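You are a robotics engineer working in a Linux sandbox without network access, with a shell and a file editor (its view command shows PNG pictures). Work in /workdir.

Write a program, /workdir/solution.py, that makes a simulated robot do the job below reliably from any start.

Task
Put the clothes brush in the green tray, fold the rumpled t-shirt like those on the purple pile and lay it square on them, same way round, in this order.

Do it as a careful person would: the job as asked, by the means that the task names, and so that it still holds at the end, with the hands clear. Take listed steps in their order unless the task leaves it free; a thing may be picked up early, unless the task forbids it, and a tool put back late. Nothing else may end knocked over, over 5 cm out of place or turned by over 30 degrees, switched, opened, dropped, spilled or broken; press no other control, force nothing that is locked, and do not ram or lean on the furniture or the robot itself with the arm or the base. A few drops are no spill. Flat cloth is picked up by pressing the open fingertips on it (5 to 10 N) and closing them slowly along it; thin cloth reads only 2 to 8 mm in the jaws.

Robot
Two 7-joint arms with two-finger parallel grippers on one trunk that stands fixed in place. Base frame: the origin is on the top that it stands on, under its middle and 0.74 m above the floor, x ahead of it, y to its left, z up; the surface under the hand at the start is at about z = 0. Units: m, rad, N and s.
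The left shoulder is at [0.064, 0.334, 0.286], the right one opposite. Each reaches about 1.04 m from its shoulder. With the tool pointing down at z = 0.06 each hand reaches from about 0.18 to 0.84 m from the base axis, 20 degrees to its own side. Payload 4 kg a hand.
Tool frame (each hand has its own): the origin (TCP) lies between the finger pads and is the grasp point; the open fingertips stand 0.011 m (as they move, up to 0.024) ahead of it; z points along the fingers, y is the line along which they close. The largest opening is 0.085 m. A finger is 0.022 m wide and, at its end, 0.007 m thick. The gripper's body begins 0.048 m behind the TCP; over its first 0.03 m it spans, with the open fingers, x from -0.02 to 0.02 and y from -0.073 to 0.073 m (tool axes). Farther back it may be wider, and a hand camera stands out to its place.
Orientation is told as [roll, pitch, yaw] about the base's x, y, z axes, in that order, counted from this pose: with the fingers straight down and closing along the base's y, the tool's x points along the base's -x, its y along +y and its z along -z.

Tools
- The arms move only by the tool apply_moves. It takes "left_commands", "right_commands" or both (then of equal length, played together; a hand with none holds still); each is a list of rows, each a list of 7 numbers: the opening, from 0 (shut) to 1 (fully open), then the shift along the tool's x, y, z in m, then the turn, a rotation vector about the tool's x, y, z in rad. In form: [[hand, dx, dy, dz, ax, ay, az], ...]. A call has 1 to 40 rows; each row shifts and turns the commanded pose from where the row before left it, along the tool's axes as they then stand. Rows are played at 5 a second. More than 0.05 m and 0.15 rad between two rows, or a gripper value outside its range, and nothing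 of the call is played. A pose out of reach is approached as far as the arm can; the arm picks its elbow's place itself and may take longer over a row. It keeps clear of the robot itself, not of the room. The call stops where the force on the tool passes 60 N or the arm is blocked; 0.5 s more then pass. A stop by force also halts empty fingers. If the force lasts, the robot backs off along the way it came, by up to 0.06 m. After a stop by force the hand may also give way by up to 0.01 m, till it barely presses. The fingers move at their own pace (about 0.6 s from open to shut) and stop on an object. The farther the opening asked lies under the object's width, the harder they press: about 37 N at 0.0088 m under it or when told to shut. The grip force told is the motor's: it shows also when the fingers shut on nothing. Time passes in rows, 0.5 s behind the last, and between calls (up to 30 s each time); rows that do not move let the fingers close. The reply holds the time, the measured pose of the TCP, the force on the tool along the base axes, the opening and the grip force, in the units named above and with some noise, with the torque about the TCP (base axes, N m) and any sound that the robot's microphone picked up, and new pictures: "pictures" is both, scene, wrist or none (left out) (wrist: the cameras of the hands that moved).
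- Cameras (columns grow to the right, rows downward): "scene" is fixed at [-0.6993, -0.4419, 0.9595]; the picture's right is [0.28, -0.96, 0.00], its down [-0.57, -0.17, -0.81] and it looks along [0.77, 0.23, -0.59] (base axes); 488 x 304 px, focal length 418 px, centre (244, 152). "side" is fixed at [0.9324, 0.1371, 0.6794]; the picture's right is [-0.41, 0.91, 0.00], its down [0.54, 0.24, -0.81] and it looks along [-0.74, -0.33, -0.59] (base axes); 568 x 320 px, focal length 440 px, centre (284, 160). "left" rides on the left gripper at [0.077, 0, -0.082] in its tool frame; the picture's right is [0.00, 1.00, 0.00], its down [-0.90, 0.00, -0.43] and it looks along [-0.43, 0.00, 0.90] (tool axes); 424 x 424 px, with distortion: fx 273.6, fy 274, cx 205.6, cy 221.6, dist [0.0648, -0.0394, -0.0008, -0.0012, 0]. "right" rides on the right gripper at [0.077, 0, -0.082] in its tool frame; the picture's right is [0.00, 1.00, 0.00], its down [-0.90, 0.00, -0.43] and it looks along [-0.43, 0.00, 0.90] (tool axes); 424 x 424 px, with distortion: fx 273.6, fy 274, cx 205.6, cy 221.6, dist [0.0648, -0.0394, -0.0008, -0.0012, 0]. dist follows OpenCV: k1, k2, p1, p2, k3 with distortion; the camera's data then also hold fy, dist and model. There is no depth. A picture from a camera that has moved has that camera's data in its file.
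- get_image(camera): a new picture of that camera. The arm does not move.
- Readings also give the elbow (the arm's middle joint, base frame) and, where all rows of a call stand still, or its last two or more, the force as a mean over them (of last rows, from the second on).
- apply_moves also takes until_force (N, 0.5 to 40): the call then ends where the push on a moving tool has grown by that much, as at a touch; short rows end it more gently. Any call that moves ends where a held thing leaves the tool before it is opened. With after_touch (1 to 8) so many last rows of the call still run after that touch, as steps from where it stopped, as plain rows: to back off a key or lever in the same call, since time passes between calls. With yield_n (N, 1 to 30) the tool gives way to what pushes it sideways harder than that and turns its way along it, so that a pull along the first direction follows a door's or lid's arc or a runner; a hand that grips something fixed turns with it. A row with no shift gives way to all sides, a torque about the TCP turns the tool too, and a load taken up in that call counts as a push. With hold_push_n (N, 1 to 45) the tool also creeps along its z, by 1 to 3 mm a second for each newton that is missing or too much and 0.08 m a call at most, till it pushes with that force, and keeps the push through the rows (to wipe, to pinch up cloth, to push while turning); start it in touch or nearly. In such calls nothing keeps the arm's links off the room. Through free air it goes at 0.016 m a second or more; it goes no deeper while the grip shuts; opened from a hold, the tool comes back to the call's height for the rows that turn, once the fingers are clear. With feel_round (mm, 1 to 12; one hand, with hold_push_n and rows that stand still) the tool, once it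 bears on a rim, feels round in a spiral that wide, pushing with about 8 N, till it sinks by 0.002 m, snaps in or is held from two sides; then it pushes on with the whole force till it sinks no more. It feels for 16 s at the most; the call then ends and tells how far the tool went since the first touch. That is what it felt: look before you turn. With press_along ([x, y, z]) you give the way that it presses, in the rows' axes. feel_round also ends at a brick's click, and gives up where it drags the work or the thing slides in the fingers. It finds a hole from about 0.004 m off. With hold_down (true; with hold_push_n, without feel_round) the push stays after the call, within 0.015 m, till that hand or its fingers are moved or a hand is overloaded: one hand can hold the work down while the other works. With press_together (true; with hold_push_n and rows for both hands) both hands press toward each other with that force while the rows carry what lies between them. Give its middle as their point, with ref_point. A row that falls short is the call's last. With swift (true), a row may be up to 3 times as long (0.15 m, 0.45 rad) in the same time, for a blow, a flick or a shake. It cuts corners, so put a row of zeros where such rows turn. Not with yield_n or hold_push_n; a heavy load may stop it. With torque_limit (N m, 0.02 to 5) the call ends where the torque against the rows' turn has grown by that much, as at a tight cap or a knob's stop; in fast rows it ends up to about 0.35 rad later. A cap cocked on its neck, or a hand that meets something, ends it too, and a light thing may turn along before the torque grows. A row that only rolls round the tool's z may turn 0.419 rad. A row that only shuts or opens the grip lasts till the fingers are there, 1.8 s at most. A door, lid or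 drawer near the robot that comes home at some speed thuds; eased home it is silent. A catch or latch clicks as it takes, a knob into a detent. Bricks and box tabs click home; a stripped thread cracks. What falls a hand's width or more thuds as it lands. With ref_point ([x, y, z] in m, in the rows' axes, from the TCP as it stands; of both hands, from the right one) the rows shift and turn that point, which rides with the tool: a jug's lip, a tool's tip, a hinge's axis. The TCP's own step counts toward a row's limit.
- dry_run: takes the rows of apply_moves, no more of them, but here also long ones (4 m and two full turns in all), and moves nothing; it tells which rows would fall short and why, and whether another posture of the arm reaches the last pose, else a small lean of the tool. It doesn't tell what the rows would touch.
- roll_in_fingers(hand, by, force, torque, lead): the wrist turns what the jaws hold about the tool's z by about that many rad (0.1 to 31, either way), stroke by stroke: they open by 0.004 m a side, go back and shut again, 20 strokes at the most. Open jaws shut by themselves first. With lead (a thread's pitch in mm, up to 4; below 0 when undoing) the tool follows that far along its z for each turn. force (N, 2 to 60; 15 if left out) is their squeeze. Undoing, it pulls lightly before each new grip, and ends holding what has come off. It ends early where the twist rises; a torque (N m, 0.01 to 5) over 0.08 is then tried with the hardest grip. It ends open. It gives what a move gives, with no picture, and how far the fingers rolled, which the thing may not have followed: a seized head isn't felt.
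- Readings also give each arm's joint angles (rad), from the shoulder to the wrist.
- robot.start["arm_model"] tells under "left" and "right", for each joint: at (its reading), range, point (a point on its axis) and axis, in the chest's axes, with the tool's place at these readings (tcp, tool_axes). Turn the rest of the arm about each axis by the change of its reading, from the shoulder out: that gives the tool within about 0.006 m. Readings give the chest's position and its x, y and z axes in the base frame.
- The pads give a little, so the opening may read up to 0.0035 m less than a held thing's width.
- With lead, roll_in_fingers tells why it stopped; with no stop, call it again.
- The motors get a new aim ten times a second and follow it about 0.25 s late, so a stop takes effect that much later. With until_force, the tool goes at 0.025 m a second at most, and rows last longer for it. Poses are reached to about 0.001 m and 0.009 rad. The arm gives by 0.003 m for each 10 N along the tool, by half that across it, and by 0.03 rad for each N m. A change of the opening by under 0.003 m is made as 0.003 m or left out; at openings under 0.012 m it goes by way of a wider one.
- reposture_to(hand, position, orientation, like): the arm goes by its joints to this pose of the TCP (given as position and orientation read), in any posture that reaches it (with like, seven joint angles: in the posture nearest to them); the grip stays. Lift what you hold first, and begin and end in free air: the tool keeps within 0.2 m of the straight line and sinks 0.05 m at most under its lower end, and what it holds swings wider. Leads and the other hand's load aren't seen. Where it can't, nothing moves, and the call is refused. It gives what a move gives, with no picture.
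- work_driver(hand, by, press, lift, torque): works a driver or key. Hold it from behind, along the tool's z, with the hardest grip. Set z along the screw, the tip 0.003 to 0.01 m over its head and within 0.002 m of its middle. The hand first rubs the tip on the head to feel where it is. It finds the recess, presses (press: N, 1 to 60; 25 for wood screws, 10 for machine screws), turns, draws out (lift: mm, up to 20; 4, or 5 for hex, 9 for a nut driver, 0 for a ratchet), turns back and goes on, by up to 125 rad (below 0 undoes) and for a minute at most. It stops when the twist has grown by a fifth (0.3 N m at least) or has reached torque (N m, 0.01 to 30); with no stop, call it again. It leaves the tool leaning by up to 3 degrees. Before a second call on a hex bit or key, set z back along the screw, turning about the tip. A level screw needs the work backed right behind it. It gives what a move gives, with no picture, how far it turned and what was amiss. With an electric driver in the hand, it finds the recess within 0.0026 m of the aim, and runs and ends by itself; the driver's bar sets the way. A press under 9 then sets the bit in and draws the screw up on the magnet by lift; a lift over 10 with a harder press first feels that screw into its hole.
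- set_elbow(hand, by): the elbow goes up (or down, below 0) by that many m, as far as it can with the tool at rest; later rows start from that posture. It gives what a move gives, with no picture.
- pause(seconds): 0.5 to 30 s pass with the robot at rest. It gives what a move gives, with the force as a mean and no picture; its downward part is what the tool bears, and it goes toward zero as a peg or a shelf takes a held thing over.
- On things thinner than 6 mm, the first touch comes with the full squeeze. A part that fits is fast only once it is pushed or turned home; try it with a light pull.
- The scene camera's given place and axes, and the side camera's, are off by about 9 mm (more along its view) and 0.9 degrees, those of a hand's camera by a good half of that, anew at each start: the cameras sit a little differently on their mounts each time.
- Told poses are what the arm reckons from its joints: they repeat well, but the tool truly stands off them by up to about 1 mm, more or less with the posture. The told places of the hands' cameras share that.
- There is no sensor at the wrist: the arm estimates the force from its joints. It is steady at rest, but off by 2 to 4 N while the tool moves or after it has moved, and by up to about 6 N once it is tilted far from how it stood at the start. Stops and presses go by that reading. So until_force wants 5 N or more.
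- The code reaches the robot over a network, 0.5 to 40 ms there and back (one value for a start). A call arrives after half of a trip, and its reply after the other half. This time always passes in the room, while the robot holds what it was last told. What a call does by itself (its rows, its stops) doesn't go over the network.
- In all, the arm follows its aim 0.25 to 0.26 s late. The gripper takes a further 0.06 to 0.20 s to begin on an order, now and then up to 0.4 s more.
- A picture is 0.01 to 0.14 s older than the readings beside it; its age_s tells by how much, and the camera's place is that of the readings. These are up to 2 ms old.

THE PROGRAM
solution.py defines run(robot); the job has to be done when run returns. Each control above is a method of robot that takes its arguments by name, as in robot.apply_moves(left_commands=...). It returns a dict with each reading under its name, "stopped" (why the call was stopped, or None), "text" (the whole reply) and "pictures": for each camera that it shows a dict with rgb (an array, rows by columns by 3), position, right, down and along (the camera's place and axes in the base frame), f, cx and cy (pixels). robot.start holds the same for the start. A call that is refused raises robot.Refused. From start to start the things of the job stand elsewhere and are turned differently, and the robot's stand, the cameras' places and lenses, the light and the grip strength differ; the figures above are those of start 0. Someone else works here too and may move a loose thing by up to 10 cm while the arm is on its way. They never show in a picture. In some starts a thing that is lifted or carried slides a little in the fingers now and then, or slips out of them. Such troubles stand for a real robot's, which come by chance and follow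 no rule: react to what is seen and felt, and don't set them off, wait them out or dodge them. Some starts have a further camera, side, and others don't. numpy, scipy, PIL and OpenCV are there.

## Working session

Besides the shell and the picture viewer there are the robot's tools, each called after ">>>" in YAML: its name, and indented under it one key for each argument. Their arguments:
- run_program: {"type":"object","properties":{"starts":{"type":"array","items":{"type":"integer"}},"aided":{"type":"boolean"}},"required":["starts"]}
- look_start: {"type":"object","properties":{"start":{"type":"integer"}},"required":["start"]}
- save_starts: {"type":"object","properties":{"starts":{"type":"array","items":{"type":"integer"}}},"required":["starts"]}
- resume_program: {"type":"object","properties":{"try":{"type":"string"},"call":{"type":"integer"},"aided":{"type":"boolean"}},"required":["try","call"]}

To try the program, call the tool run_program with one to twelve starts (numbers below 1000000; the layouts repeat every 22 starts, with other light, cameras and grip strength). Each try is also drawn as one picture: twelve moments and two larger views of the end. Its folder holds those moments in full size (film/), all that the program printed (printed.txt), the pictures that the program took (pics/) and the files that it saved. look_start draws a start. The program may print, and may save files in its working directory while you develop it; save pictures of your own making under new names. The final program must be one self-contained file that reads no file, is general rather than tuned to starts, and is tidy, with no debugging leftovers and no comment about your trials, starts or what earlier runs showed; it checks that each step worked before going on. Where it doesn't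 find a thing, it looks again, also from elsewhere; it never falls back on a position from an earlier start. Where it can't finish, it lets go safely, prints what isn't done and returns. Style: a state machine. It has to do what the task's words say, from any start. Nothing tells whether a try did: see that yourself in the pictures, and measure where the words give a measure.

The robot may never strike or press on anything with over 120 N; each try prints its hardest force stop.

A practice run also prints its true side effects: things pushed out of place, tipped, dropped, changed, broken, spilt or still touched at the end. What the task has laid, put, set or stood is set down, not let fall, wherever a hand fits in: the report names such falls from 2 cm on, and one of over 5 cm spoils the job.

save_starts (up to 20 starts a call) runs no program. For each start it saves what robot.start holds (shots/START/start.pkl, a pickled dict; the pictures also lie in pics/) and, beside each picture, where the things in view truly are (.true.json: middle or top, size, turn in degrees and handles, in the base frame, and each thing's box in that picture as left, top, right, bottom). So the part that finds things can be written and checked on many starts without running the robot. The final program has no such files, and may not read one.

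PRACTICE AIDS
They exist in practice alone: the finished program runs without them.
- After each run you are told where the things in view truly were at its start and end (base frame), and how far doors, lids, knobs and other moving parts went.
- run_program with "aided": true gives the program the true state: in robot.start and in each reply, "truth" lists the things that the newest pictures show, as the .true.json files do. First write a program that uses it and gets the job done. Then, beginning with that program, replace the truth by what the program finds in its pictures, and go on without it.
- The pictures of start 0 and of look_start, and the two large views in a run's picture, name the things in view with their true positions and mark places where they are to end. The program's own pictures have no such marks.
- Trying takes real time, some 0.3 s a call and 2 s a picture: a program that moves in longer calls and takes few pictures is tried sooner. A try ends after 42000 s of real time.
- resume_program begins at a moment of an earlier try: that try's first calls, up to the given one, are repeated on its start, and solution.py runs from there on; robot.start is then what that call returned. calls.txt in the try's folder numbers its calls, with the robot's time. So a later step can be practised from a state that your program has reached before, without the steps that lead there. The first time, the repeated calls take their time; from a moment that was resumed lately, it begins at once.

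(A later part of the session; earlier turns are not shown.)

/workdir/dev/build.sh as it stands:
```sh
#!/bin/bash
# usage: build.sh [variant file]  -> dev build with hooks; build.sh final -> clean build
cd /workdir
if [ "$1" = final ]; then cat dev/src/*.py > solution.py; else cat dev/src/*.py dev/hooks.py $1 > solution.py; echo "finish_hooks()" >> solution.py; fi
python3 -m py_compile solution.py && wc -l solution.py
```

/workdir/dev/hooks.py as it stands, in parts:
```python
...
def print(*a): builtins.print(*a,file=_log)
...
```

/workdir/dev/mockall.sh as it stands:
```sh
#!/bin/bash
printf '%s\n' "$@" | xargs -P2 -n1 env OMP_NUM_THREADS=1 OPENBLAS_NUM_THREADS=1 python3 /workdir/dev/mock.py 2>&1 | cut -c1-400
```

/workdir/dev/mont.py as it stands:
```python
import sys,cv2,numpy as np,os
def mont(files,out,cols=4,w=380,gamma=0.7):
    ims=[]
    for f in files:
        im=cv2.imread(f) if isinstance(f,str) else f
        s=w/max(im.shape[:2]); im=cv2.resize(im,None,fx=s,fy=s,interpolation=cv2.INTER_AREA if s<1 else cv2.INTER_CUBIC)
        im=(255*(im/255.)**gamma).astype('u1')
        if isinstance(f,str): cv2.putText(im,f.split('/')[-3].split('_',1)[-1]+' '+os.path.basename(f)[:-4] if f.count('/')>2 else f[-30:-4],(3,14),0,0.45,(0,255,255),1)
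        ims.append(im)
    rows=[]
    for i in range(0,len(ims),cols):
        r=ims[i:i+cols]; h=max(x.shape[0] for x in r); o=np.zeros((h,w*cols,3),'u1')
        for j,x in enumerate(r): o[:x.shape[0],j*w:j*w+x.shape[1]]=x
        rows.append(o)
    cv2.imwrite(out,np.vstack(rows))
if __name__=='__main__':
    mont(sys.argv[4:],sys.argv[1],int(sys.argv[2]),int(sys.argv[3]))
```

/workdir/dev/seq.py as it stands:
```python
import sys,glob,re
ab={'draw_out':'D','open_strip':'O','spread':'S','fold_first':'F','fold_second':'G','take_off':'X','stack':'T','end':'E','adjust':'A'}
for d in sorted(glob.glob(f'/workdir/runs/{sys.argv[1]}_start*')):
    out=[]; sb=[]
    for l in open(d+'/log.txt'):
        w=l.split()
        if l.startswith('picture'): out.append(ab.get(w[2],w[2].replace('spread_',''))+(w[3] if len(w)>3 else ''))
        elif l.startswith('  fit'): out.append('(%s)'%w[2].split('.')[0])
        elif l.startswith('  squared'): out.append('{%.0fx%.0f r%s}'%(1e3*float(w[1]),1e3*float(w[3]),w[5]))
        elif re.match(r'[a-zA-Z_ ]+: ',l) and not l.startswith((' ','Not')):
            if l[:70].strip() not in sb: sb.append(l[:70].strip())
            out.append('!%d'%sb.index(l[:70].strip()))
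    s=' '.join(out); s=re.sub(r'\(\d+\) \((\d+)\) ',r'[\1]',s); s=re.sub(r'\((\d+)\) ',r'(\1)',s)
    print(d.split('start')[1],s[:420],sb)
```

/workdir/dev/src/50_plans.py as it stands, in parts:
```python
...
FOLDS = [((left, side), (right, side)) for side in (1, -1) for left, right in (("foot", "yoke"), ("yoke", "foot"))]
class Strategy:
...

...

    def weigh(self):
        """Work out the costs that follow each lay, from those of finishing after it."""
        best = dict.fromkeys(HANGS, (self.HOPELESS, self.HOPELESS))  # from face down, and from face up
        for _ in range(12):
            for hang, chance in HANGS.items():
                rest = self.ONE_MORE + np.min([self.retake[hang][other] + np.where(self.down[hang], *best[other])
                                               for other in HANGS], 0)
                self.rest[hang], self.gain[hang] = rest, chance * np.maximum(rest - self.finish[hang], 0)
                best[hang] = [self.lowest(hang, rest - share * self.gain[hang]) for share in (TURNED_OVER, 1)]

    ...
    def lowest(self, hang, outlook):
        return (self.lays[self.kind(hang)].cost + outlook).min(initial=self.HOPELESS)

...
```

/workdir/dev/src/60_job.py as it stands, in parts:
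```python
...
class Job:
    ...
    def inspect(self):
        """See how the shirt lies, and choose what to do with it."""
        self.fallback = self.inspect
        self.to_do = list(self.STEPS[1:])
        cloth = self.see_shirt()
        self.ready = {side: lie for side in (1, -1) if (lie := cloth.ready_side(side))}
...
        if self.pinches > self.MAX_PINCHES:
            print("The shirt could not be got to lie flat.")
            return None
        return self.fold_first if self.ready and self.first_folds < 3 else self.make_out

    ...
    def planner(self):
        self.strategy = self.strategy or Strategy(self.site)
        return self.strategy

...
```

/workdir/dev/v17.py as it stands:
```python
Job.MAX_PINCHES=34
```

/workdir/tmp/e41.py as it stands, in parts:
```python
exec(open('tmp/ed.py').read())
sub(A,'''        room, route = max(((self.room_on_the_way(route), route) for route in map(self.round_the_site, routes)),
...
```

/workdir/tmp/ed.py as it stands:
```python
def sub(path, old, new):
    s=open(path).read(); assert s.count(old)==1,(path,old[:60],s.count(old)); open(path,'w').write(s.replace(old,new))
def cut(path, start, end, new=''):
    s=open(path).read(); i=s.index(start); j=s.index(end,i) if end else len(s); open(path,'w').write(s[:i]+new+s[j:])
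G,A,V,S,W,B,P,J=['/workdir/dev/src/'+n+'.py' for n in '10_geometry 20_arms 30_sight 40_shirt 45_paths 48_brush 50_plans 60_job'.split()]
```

```bash
cd /workdir && cat > tmp/e42.py <<'EOF'
exec(open('tmp/ed.py').read())
sub(P,'''    def weigh(self):
''','''    def has_room(self):
        """Whether there is any place to fold the shirt in and to stack it from."""
        return min(self.lowest(fold, self.rest[fold]) for fold in FOLDS) < self.HOPELESS

    def weigh(self):
''')
sub(J,'''        if self.pinches > self.MAX_PINCHES:
''','''        if not self.planner().has_room():
            print("No room was found to fold the shirt in.")
            return self.survey if self.surveys < 3 else None
        if self.pinches > self.MAX_PINCHES:
''')
EOF
python3 tmp/e42.py && dev/build.sh dev/v17.py && time SLIP=0.004 dev/mockall.sh 3 13 14 17
```

```text
2168 solution.py
3 t174 bad 0  | ['Not done: fold the t-shirt; lay it on the pile'] Not done: fold the t neck -0.076 0.209
13 t353 bad 0 D0.8 D0.8 O1.5 slsl11.8 slsl11.8 hesl9.0 F2.9 G0.4 T1.4 | [] Done. neck 0.086 0.012
14 t382 bad 0 D0.9 D0.8 D1.0 D0.8 O4.7 shsh18.2 hehe13.4 F7.7 G0.4 T2.6 | ['draw_out: slip'] Done. neck 0.083 0.017
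17 t1053 bad 0 D1.0 D1.1 O3.2 shsh12.4 D1.0 O3.2 slhe14.6 slhe12.5 F4.1 G0.9 T3.9 X0.9 D0.9 O3.2 slhe16.4 D1.0 D0.9 D1.6 D1.0 O3.1 shsh12.4 F4.7 G0.6 T2.4 X1.0 D1.3 D1.0 D1.0 D1.0 D1.0 D1.0 D1.0 D1.0 D1.0 D1.0 | ['spread: slip', 'spread: slip', 'letting go: slip', 'draw_out: slip'] Not done: fold the t neck 0.294 -0.088
real	4m12.534s
user	5m51.150s
sys	0m22.997s
```

```bash
cd /workdir && grep -E "^==|stack|slip|shirt area|neat|pile|squared" tmp/m_start17/log.txt | cut -c1-170 | sed -n '30,130p'
```

```text
shirt area 0.0449 box 0.439 x 0.154 print 0.0003 views 1 (0.311,0.327)
== make_out t 243.69999999999985
== open_strip t 243.69999999999985
== inspect t 263.8999999999998
shirt area 0.0880 box 0.503 x 0.275 print 0.0000 views 1 (0.290,0.239)
== make_out t 270.5999999999998
== spread t 270.5999999999998
== inspect t 293.1999999999998
shirt area 0.1424 box 0.464 x 0.425 print 0.0000 views 1 (0.392,0.130)
== make_out t 299.8999999999998
== spread t 299.8999999999998
== inspect t 324.29999999999984
shirt area 0.1427 box 0.462 x 0.427 print 0.0043 views 1 (0.377,0.130)
== fold_first t 330.99999999999983
== check_first t 353.4999999999999
shirt area 0.1039 box 0.429 x 0.307 print 0.0042 views 1 (0.361,0.166)
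== fold_second t 360.1999999999999
== check_strip t 376.7999999999999
shirt area 0.0661 box 0.426 x 0.167 print 0.0045 views 1 (0.408,0.194)
  squared 0.422 x 0.164 ragged 4/-2 turn 0.4 widths [164 159 157 159 152] print (0.069,0.003)
== stack t 383.4999999999999
  pile (0.567,0.414) 165 tray (0.172,-0.118)
picture 11 stack 3.9
== check_stack t 407.5999999999999
  stack along -120 121 across -94 125 print (0.011,-0.005)
== take_off t 414.2999999999999
The shirt does not lie neatly on the pile.
== inspect t 437.5999999999999
shirt area 0.0407 box 0.402 x 0.151 print 0.0017 views 1 (0.432,0.112)
== make_out t 441.2999999999999
== open_strip t 441.2999999999999
== draw_out t 441.2999999999999
== inspect t 459.9999999999999
shirt area 0.0499 box 0.470 x 0.154 print 0.0000 views 1 (0.303,0.338)
== make_out t 472.6999999999999
== open_strip t 472.6999999999999
== inspect t 493.09999999999985
shirt area 0.0900 box 0.502 x 0.286 print 0.0000 views 1 (0.279,0.231)
== make_out t 499.79999999999984
== spread t 499.79999999999984
   t522.5 +5.9 r0 n27 swift l [0.577 0.226 0.293] F[0 0 0] w0.0 dq[0.0 0.0 -0.0] r [0.483 -0.068 0.293] F[0 0 0] w5.0 dq[0.0 0.0 -0.0] miss 404 slip
spread: slip
   t523.2 +0.7 r0 n1 l [0.577 0.226 0.293] F[0 0 0] w60.0 dq[0.0 0.0 -0.0]  slip
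letting go: slip
== inspect t 523.8999999999999
shirt area 0.0190 box 0.208 x 0.118 print 0.0006 views 1 (0.458,-0.048)
== make_out t 530.5999999999999
== draw_out t 530.5999999999999
   t556.2 +7.1 r0 n33 swift l [0.457 0.115 0.615] F[0 0 0] w0.0 dq[0.0 0.0 -0.0] miss 602 slip
draw_out: slip
== inspect t 556.9
shirt area 0.0313 box 0.208 x 0.198 print 0.0013 views 1 (0.455,0.114)
== make_out t 566.6
== draw_out t 566.6
   t591.6 +6.5 r0 n30 swift l [0.301 0.337 0.235] F[0 0 0] w0.0 dq[0.0 0.0 0.0] miss 324 slip
draw_out: slip
== inspect t 592.3000000000001
shirt area 0.0316 box 0.209 x 0.196 print 0.0013 views 1 (0.300,0.336)
== make_out t 602.0000000000001
== draw_out t 602.0000000000001
== inspect t 620.5000000000001
shirt area 0.0356 box 0.354 x 0.154 print 0.0000 views 1 (0.363,0.152)
== make_out t 630.2000000000002
== open_strip t 630.2000000000002
== draw_out t 630.2000000000002
== inspect t 648.9000000000002
shirt area 0.0481 box 0.442 x 0.154 print 0.0020 views 1 (0.301,0.329)
== make_out t 661.6000000000003
== open_strip t 661.6000000000003
== inspect t 682.0000000000005
shirt area 0.1076 box 0.504 x 0.320 print 0.0000 views 1 (0.290,0.184)
== make_out t 688.7000000000005
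== spread t 688.7000000000005
== inspect t 709.7000000000005
shirt area 0.1404 box 0.453 x 0.427 print 0.0042 views 1 (0.341,0.156)
== fold_first t 716.4000000000005
== check_first t 742.1000000000006
shirt area 0.1047 box 0.431 x 0.311 print 0.0041 views 1 (0.336,0.157)
== fold_second t 748.8000000000006
== check_strip t 765.4000000000007
shirt area 0.0671 box 0.430 x 0.168 print 0.0043 views 1 (0.287,0.162)
  squared 0.425 x 0.166 ragged 6/-4 turn -0.3 widths [166 158 158 160 155] print (0.069,0.002)
== stack t 772.1000000000007
  pile (0.566,0.419) 169 tray (0.172,-0.118)
picture 24 stack 2.4
== check_stack t 796.6000000000008
  stack along -120 118 across -96 126 print (0.013,-0.004)
== take_off t 803.3000000000009
The shirt does not lie neatly on the pile.
   t824.7 +5.9 r0 n27 swift l [0.296 0.463 0.135] F[0 0 0] w0.0 dq[0.0 0.0 -0.0] miss 185 slip
take_off: slip
== inspect t 826.3000000000009
shirt area 0.0388 box 0.232 x 0.220 print 0.0035 views 1 (0.299,0.497)
== make_out t 836.0000000000009
== draw_out t 836.0000000000009
== inspect t 847.300000000001
shirt area 0.0396 box 0.231 x 0.223 print 0.0033 views 1 (0.307,0.489)
== make_out t 857.000000000001
== draw_out t 857.000000000001
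== inspect t 868.3000000000011
shirt area 0.0391 box 0.233 x 0.221 print 0.0036 views 1 (0.307,0.488)
```

```bash
cd /workdir && rm -rf dev/src_033 && cp -r dev/src dev/src_033
```

```text
(no output)
```

>>> run_program:
  starts: [176,179,182,188,189,190,191,192,193,194,195,196]
  aided: false

```text
start 176: the program ran to its end; ended at 463 s after 188 calls; force stops 0; side effects: none; picture: runs/033_start176/film.png
truly, at the start (base frame, m): clothes brush middle [0.286, -0.508, 0.079], turned -95.0 degrees; green tray top [0.266, 0.164, 0.004], turned -102.0 degrees; small t-shirt middle [0.141, -0.14, 0.026], its own corners (two of the hem, then the upper outer ends) [[0.159, -0.145, 0.001], [0.122, -0.09, 0.001], [0.098, -0.055, 0.005], [0.211, -0.21, 0.001]], the middle of its top edge [0.134, -0.025, 0.001], 24% lying open; folded school t-shirt middle [0.279, -0.516, 0.052], turned -106.0 degrees; folded school t-shirt middle [0.279, -0.527, 0.031], turned -105.0 degrees; folded school t-shirt middle [0.286, -0.521, 0.01], turned -108.0 degrees
truly, at the end (base frame, m): clothes brush middle [0.264, 0.165, 0.021], turned 78.0 degrees; green tray top [0.266, 0.164, 0.004], turned -102.0 degrees; small t-shirt middle [0.275, -0.513, 0.076], its own corners (two of the hem, then the upper outer ends) [[0.372, -0.485, 0.072], [0.342, -0.598, 0.067], [0.322, -0.514, 0.067], [0.332, -0.537, 0.082]], the middle of its top edge [0.387, -0.556, 0.064], 29% lying open; folded school t-shirt middle [0.279, -0.516, 0.052], turned -107.0 degrees; folded school t-shirt middle [0.279, -0.527, 0.031], turned -105.0 degrees

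start 179: the program ran to its end; ended at 241 s after 127 calls; force stops 0; side effects: none; picture: runs/033_start179/film.png
truly, at the start (base frame, m): clothes brush middle [0.209, 0.086, 0.079], turned 78.0 degrees; green tray top [0.164, -0.515, 0.004], turned 119.0 degrees; small t-shirt middle [0.205, -0.221, 0.026], its own corners (two of the hem, then the upper outer ends) [[0.187, -0.215, 0.001], [0.223, -0.272, 0.001], [0.247, -0.307, 0.005], [0.136, -0.15, 0.001]], the middle of its top edge [0.21, -0.336, 0.001], 24% lying open; green tray middle [0.164, -0.515, 0.013], turned 119.0 degrees; folded school t-shirt middle [0.217, 0.092, 0.052], turned 67.0 degrees; folded school t-shirt middle [0.218, 0.098, 0.031], turned 68.0 degrees
truly, at the end (base frame, m): clothes brush middle [0.161, -0.512, 0.021], turned -60.0 degrees; green tray top [0.165, -0.515, 0.004], turned 119.0 degrees; small t-shirt middle [0.205, -0.221, 0.026], its own corners (two of the hem, then the upper outer ends) [[0.187, -0.215, 0.001], [0.223, -0.272, 0.001], [0.247, -0.307, 0.005], [0.136, -0.15, 0.001]], the middle of its top edge [0.21, -0.336, 0.001], 24% lying open

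start 182: the program ran to its end; ended at 1402 s after 568 calls; force stops 0; side effects: none; picture: runs/033_start182/film.png
truly, at the start (base frame, m): clothes brush middle [0.266, -0.056, 0.079], turned 152.0 degrees; green tray top [0.626, -0.45, 0.004], turned 152.0 degrees; small t-shirt middle [0.45, -0.156, 0.026], its own corners (two of the hem, then the upper outer ends) [[0.434, -0.165, 0.001], [0.5, -0.177, 0.001], [0.541, -0.183, 0.005], [0.352, -0.158, 0.001]], the middle of its top edge [0.538, -0.23, 0.001], 24% lying open; green tray middle [0.626, -0.45, 0.013], turned 152.0 degrees; folded school t-shirt middle [0.262, -0.047, 0.052], turned 140.0 degrees; folded school t-shirt middle [0.256, -0.05, 0.031], turned 141.0 degrees; folded school t-shirt middle [0.256, -0.057, 0.01], turned 139.0 degrees
truly, at the end (base frame, m): clothes brush middle [0.622, -0.447, 0.021], turned -26.0 degrees; green tray top [0.626, -0.45, 0.004], turned 152.0 degrees; small t-shirt middle [0.268, -0.042, 0.077], its own corners (two of the hem, then the upper outer ends) [[0.235, -0.136, 0.071], [0.174, -0.082, 0.069], [0.235, -0.077, 0.067], [0.29, -0.078, 0.096]], the middle of its top edge [0.196, -0.125, 0.064], 25% lying open

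start 188: the program ran to its end; ended at 576 s after 239 calls; force stops 0; side effects: none; picture: runs/033_start188/film.png
truly, at the start (base frame, m): clothes brush middle [0.269, -0.048, 0.079], turned 120.0 degrees; green tray top [0.628, -0.447, 0.004], turned 127.0 degrees; small t-shirt middle [0.49, -0.291, 0.026], its own corners (two of the hem, then the upper outer ends) [[0.478, -0.306, 0.001], [0.544, -0.293, 0.001], [0.585, -0.285, 0.005], [0.398, -0.328, 0.001]], the middle of its top edge [0.598, -0.33, 0.001], 24% lying open; folded school t-shirt middle [0.271, -0.038, 0.052], turned 108.0 degrees; folded school t-shirt middle [0.27, -0.034, 0.031], turned 109.0 degrees; green tray middle [0.628, -0.447, 0.013], turned 127.0 degrees; folded school t-shirt middle [0.266, -0.041, 0.01], turned 107.0 degrees; laundry tray middle [0.665, -0.891, 0.03], turned -135.0 degrees
truly, at the end (base frame, m): clothes brush middle [0.629, -0.445, 0.021], turned 126.0 degrees; green tray top [0.628, -0.447, 0.004], turned 127.0 degrees; small t-shirt middle [0.278, -0.04, 0.078], its own corners (two of the hem, then the upper outer ends) [[0.21, -0.105, 0.075], [0.188, -0.056, 0.073], [0.214, -0.086, 0.071], [0.259, -0.037, 0.086]], the middle of its top edge [0.171, -0.067, 0.064], 26% lying open

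start 189: the program ran to its end; ended at 509 s after 196 calls; force stops 0; side effects: none; picture: runs/033_start189/film.png
truly, at the start (base frame, m): clothes brush middle [0.222, -0.071, 0.079], turned 154.0 degrees; green tray top [0.741, -0.501, 0.004], turned 116.0 degrees; small t-shirt middle [0.442, -0.294, 0.026], its own corners (two of the hem, then the upper outer ends) [[0.425, -0.302, 0.001], [0.488, -0.321, 0.001], [0.529, -0.332, 0.005], [0.343, -0.285, 0.001]], the middle of its top edge [0.52, -0.378, 0.001], 24% lying open; folded school t-shirt middle [0.217, -0.062, 0.052], turned 142.0 degrees; folded school t-shirt middle [0.212, -0.066, 0.031], turned 143.0 degrees; folded school t-shirt middle [0.213, -0.073, 0.01], turned 141.0 degrees; green tray middle [0.741, -0.501, 0.013], turned 116.0 degrees
truly, at the end (base frame, m): clothes brush middle [0.74, -0.504, 0.021], turned -64.0 degrees; green tray top [0.742, -0.501, 0.004], turned 116.0 degrees; small t-shirt middle [0.222, -0.058, 0.078], its own corners (two of the hem, then the upper outer ends) [[0.214, -0.152, 0.075], [0.162, -0.104, 0.077], [0.173, -0.09, 0.076], [0.23, -0.115, 0.093]], the middle of its top edge [0.148, -0.145, 0.064], 25% lying open

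start 190: the program ran to its end; ended at 1941 s after 763 calls; force stops 0; side effects: none; picture: runs/033_start190/film.png
truly, at the start (base frame, m): clothes brush middle [0.505, 0.391, 0.079], turned 38.0 degrees; green tray top [0.178, -0.1, 0.004], turned 35.0 degrees; small t-shirt middle [0.327, 0.144, 0.026], its own corners (two of the hem, then the upper outer ends) [[0.319, 0.162, 0.001], [0.302, 0.097, 0.001], [0.291, 0.056, 0.005], [0.333, 0.243, 0.001]], the middle of its top edge [0.245, 0.064, 0.001], 24% lying open; folded school t-shirt middle [0.515, 0.391, 0.052], turned 26.0 degrees; folded school t-shirt middle [0.522, 0.398, 0.031], turned 27.0 degrees; folded school t-shirt middle [0.513, 0.399, 0.01], turned 25.0 degrees; green tray middle [0.178, -0.1, 0.013], turned 35.0 degrees
truly, at the end (base frame, m): clothes brush middle [0.176, -0.096, 0.021], turned 34.0 degrees; green tray top [0.178, -0.1, 0.004], turned 35.0 degrees; small t-shirt middle [0.52, 0.382, 0.078], its own corners (two of the hem, then the upper outer ends) [[0.437, 0.448, 0.067], [0.538, 0.487, 0.069], [0.526, 0.428, 0.098], [0.501, 0.425, 0.067]], the middle of its top edge [0.457, 0.478, 0.064], 27% lying open

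start 191: the program ran to its end; ended at 428 s after 184 calls; force stops 0; side effects: none; picture: runs/033_start191/film.png
truly, at the start (base frame, m): clothes brush middle [0.678, 0.387, 0.079], turned 50.0 degrees; green tray top [0.209, -0.172, 0.004], turned 51.0 degrees; small t-shirt middle [0.348, 0.197, 0.026], its own corners (two of the hem, then the upper outer ends) [[0.342, 0.215, 0.001], [0.316, 0.154, 0.001], [0.299, 0.115, 0.005], [0.368, 0.294, 0.001]], the middle of its top edge [0.255, 0.129, 0.001], 24% lying open; folded school t-shirt middle [0.687, 0.389, 0.052], turned 38.0 degrees; folded school t-shirt middle [0.694, 0.399, 0.031], turned 39.0 degrees; folded school t-shirt middle [0.688, 0.401, 0.01], turned 36.0 degrees; green tray middle [0.209, -0.172, 0.013], turned 51.0 degrees
truly, at the end (base frame, m): clothes brush middle [0.21, -0.173, 0.021], turned 51.0 degrees; green tray top [0.209, -0.172, 0.004], turned 51.0 degrees; small t-shirt middle [0.688, 0.379, 0.077], its own corners (two of the hem, then the upper outer ends) [[0.585, 0.404, 0.072], [0.655, 0.461, 0.071], [0.653, 0.421, 0.067], [0.66, 0.384, 0.097]], the middle of its top edge [0.612, 0.465, 0.064], 27% lying open

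start 192: the program ran to its end; ended at 443 s after 175 calls; force stops 0; side effects: none; picture: runs/033_start192/film.png
truly, at the start (base frame, m): clothes brush middle [0.235, -0.526, 0.079], turned -68.0 degrees; green tray top [0.192, 0.122, 0.004], turned -123.0 degrees; small t-shirt middle [0.142, -0.143, 0.026], its own corners (two of the hem, then the upper outer ends) [[0.159, -0.15, 0.001], [0.13, -0.09, 0.001], [0.111, -0.053, 0.005], [0.202, -0.221, 0.001]], the middle of its top edge [0.15, -0.028, 0.001], 24% lying open; folded school t-shirt middle [0.232, -0.536, 0.052], turned -79.0 degrees; folded school t-shirt middle [0.239, -0.536, 0.031], turned -78.0 degrees; folded school t-shirt middle [0.243, -0.529, 0.01], turned -81.0 degrees
truly, at the end (base frame, m): clothes brush middle [0.192, 0.129, 0.021], turned 58.0 degrees; green tray top [0.192, 0.122, 0.004], turned -123.0 degrees; small t-shirt middle [0.223, -0.527, 0.075], its own corners (two of the hem, then the upper outer ends) [[0.285, -0.454, 0.069], [0.314, -0.538, 0.076], [0.265, -0.469, 0.076], [0.299, -0.555, 0.081]], the middle of its top edge [0.338, -0.516, 0.064], 28% lying open; folded school t-shirt middle [0.232, -0.536, 0.052], turned -79.0 degrees; folded school t-shirt middle [0.239, -0.537, 0.031], turned -78.0 degrees

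start 193: the program ran to its end; ended at 494 s after 203 calls; force stops 0; side effects: none; picture: runs/033_start193/film.png
truly, at the start (base frame, m): clothes brush middle [0.559, 0.403, 0.079], turned 90.0 degrees; green tray top [0.171, -0.116, 0.004], turned 82.0 degrees; small t-shirt middle [0.335, 0.061, 0.026], its own corners (two of the hem, then the upper outer ends) [[0.329, 0.079, 0.001], [0.305, 0.017, 0.001], [0.29, -0.023, 0.005], [0.352, 0.158, 0.001]], the middle of its top edge [0.245, -0.01, 0.001], 24% lying open; folded school t-shirt middle [0.565, 0.411, 0.052], turned 78.0 degrees; folded school t-shirt middle [0.567, 0.42, 0.031], turned 79.0 degrees; folded school t-shirt middle [0.56, 0.416, 0.01], turned 77.0 degrees; green tray middle [0.171, -0.116, 0.013], turned 82.0 degrees
truly, at the end (base frame, m): clothes brush middle [0.17, -0.112, 0.021], turned -96.0 degrees; green tray top [0.171, -0.116, 0.004], turned 82.0 degrees; small t-shirt middle [0.574, 0.4, 0.077], its own corners (two of the hem, then the upper outer ends) [[0.483, 0.369, 0.072], [0.494, 0.46, 0.067], [0.516, 0.412, 0.076], [0.531, 0.385, 0.078]], the middle of its top edge [0.46, 0.423, 0.064], 27% lying open

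start 194: the program ran to its end; ended at 560 s after 232 calls; force stops 0; side effects: none; picture: runs/033_start194/film.png
truly, at the start (base frame, m): clothes brush middle [0.282, -0.409, 0.079], turned -112.0 degrees; green tray top [0.203, 0.131, 0.004], turned -58.0 degrees; small t-shirt middle [0.192, -0.116, 0.026], its own corners (two of the hem, then the upper outer ends) [[0.206, -0.128, 0.001], [0.196, -0.062, 0.001], [0.189, -0.021, 0.005], [0.225, -0.209, 0.001]], the middle of its top edge [0.235, -0.009, 0.001], 24% lying open; folded school t-shirt middle [0.273, -0.414, 0.052], turned -123.0 degrees; folded school t-shirt middle [0.27, -0.418, 0.031], turned -122.0 degrees; folded school t-shirt middle [0.278, -0.416, 0.01], turned -125.0 degrees
truly, at the end (base frame, m): clothes brush middle [0.205, 0.135, 0.021], turned -57.0 degrees; green tray top [0.203, 0.131, 0.004], turned -58.0 degrees; small t-shirt middle [0.265, -0.414, 0.076], its own corners (two of the hem, then the upper outer ends) [[0.364, -0.417, 0.072], [0.312, -0.507, 0.067], [0.348, -0.411, 0.075], [0.313, -0.447, 0.067]], the middle of its top edge [0.34, -0.504, 0.064], 28% lying open; folded school t-shirt middle [0.273, -0.414, 0.052], turned -123.0 degrees

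start 195: the program ran to its end; ended at 508 s after 214 calls; force stops 0; side effects: none; picture: runs/033_start195/film.png
truly, at the start (base frame, m): clothes brush middle [0.23, 0.033, 0.079], turned -101.0 degrees; green tray top [0.199, 0.634, 0.004], turned -51.0 degrees; small t-shirt middle [0.238, 0.399, 0.026], its own corners (two of the hem, then the upper outer ends) [[0.257, 0.398, 0.001], [0.209, 0.444, 0.001], [0.179, 0.473, 0.005], [0.321, 0.345, 0.001]], the middle of its top edge [0.208, 0.51, 0.001], 24% lying open; folded school t-shirt middle [0.222, 0.026, 0.052], turned -113.0 degrees; folded school t-shirt middle [0.221, 0.02, 0.031], turned -112.0 degrees; folded school t-shirt middle [0.229, 0.025, 0.01], turned -114.0 degrees; green tray middle [0.199, 0.634, 0.013], turned -51.0 degrees
truly, at the end (base frame, m): clothes brush middle [0.198, 0.632, 0.021], turned -51.0 degrees; green tray top [0.199, 0.634, 0.004], turned -51.0 degrees; small t-shirt middle [0.218, 0.034, 0.077], its own corners (two of the hem, then the upper outer ends) [[0.327, 0.049, 0.069], [0.297, -0.02, 0.077], [0.269, 0.005, 0.067], [0.25, 0.074, 0.096]], the middle of its top edge [0.321, -0.013, 0.064], 26% lying open

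start 196: the program ran to its end; ended at 534 s after 208 calls; force stops 0; side effects: none; picture: runs/033_start196/film.png
truly, at the start (base frame, m): clothes brush middle [0.221, -0.482, 0.079], turned -74.0 degrees; green tray top [0.204, 0.148, 0.004], turned -102.0 degrees; small t-shirt middle [0.185, -0.098, 0.026], its own corners (two of the hem, then the upper outer ends) [[0.202, -0.105, 0.001], [0.17, -0.047, 0.001], [0.149, -0.01, 0.005], [0.249, -0.174, 0.001]], the middle of its top edge [0.188, 0.017, 0.001], 24% lying open; folded school t-shirt middle [0.218, -0.491, 0.052], turned -86.0 degrees; folded school t-shirt middle [0.224, -0.494, 0.031], turned -85.0 degrees; folded school t-shirt middle [0.229, -0.489, 0.01], turned -88.0 degrees
truly, at the end (base frame, m): clothes brush middle [0.204, 0.147, 0.021], turned -102.0 degrees; green tray top [0.204, 0.148, 0.004], turned -102.0 degrees; small t-shirt middle [0.211, -0.487, 0.077], its own corners (two of the hem, then the upper outer ends) [[0.286, -0.427, 0.08], [0.301, -0.517, 0.072], [0.262, -0.474, 0.068], [0.249, -0.452, 0.099]], the middle of its top edge [0.329, -0.492, 0.064], 27% lying open; folded school t-shirt middle [0.218, -0.491, 0.052], turned -86.0 degrees; folded school t-shirt middle [0.224, -0.494, 0.031], turned -85.0 degrees
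```

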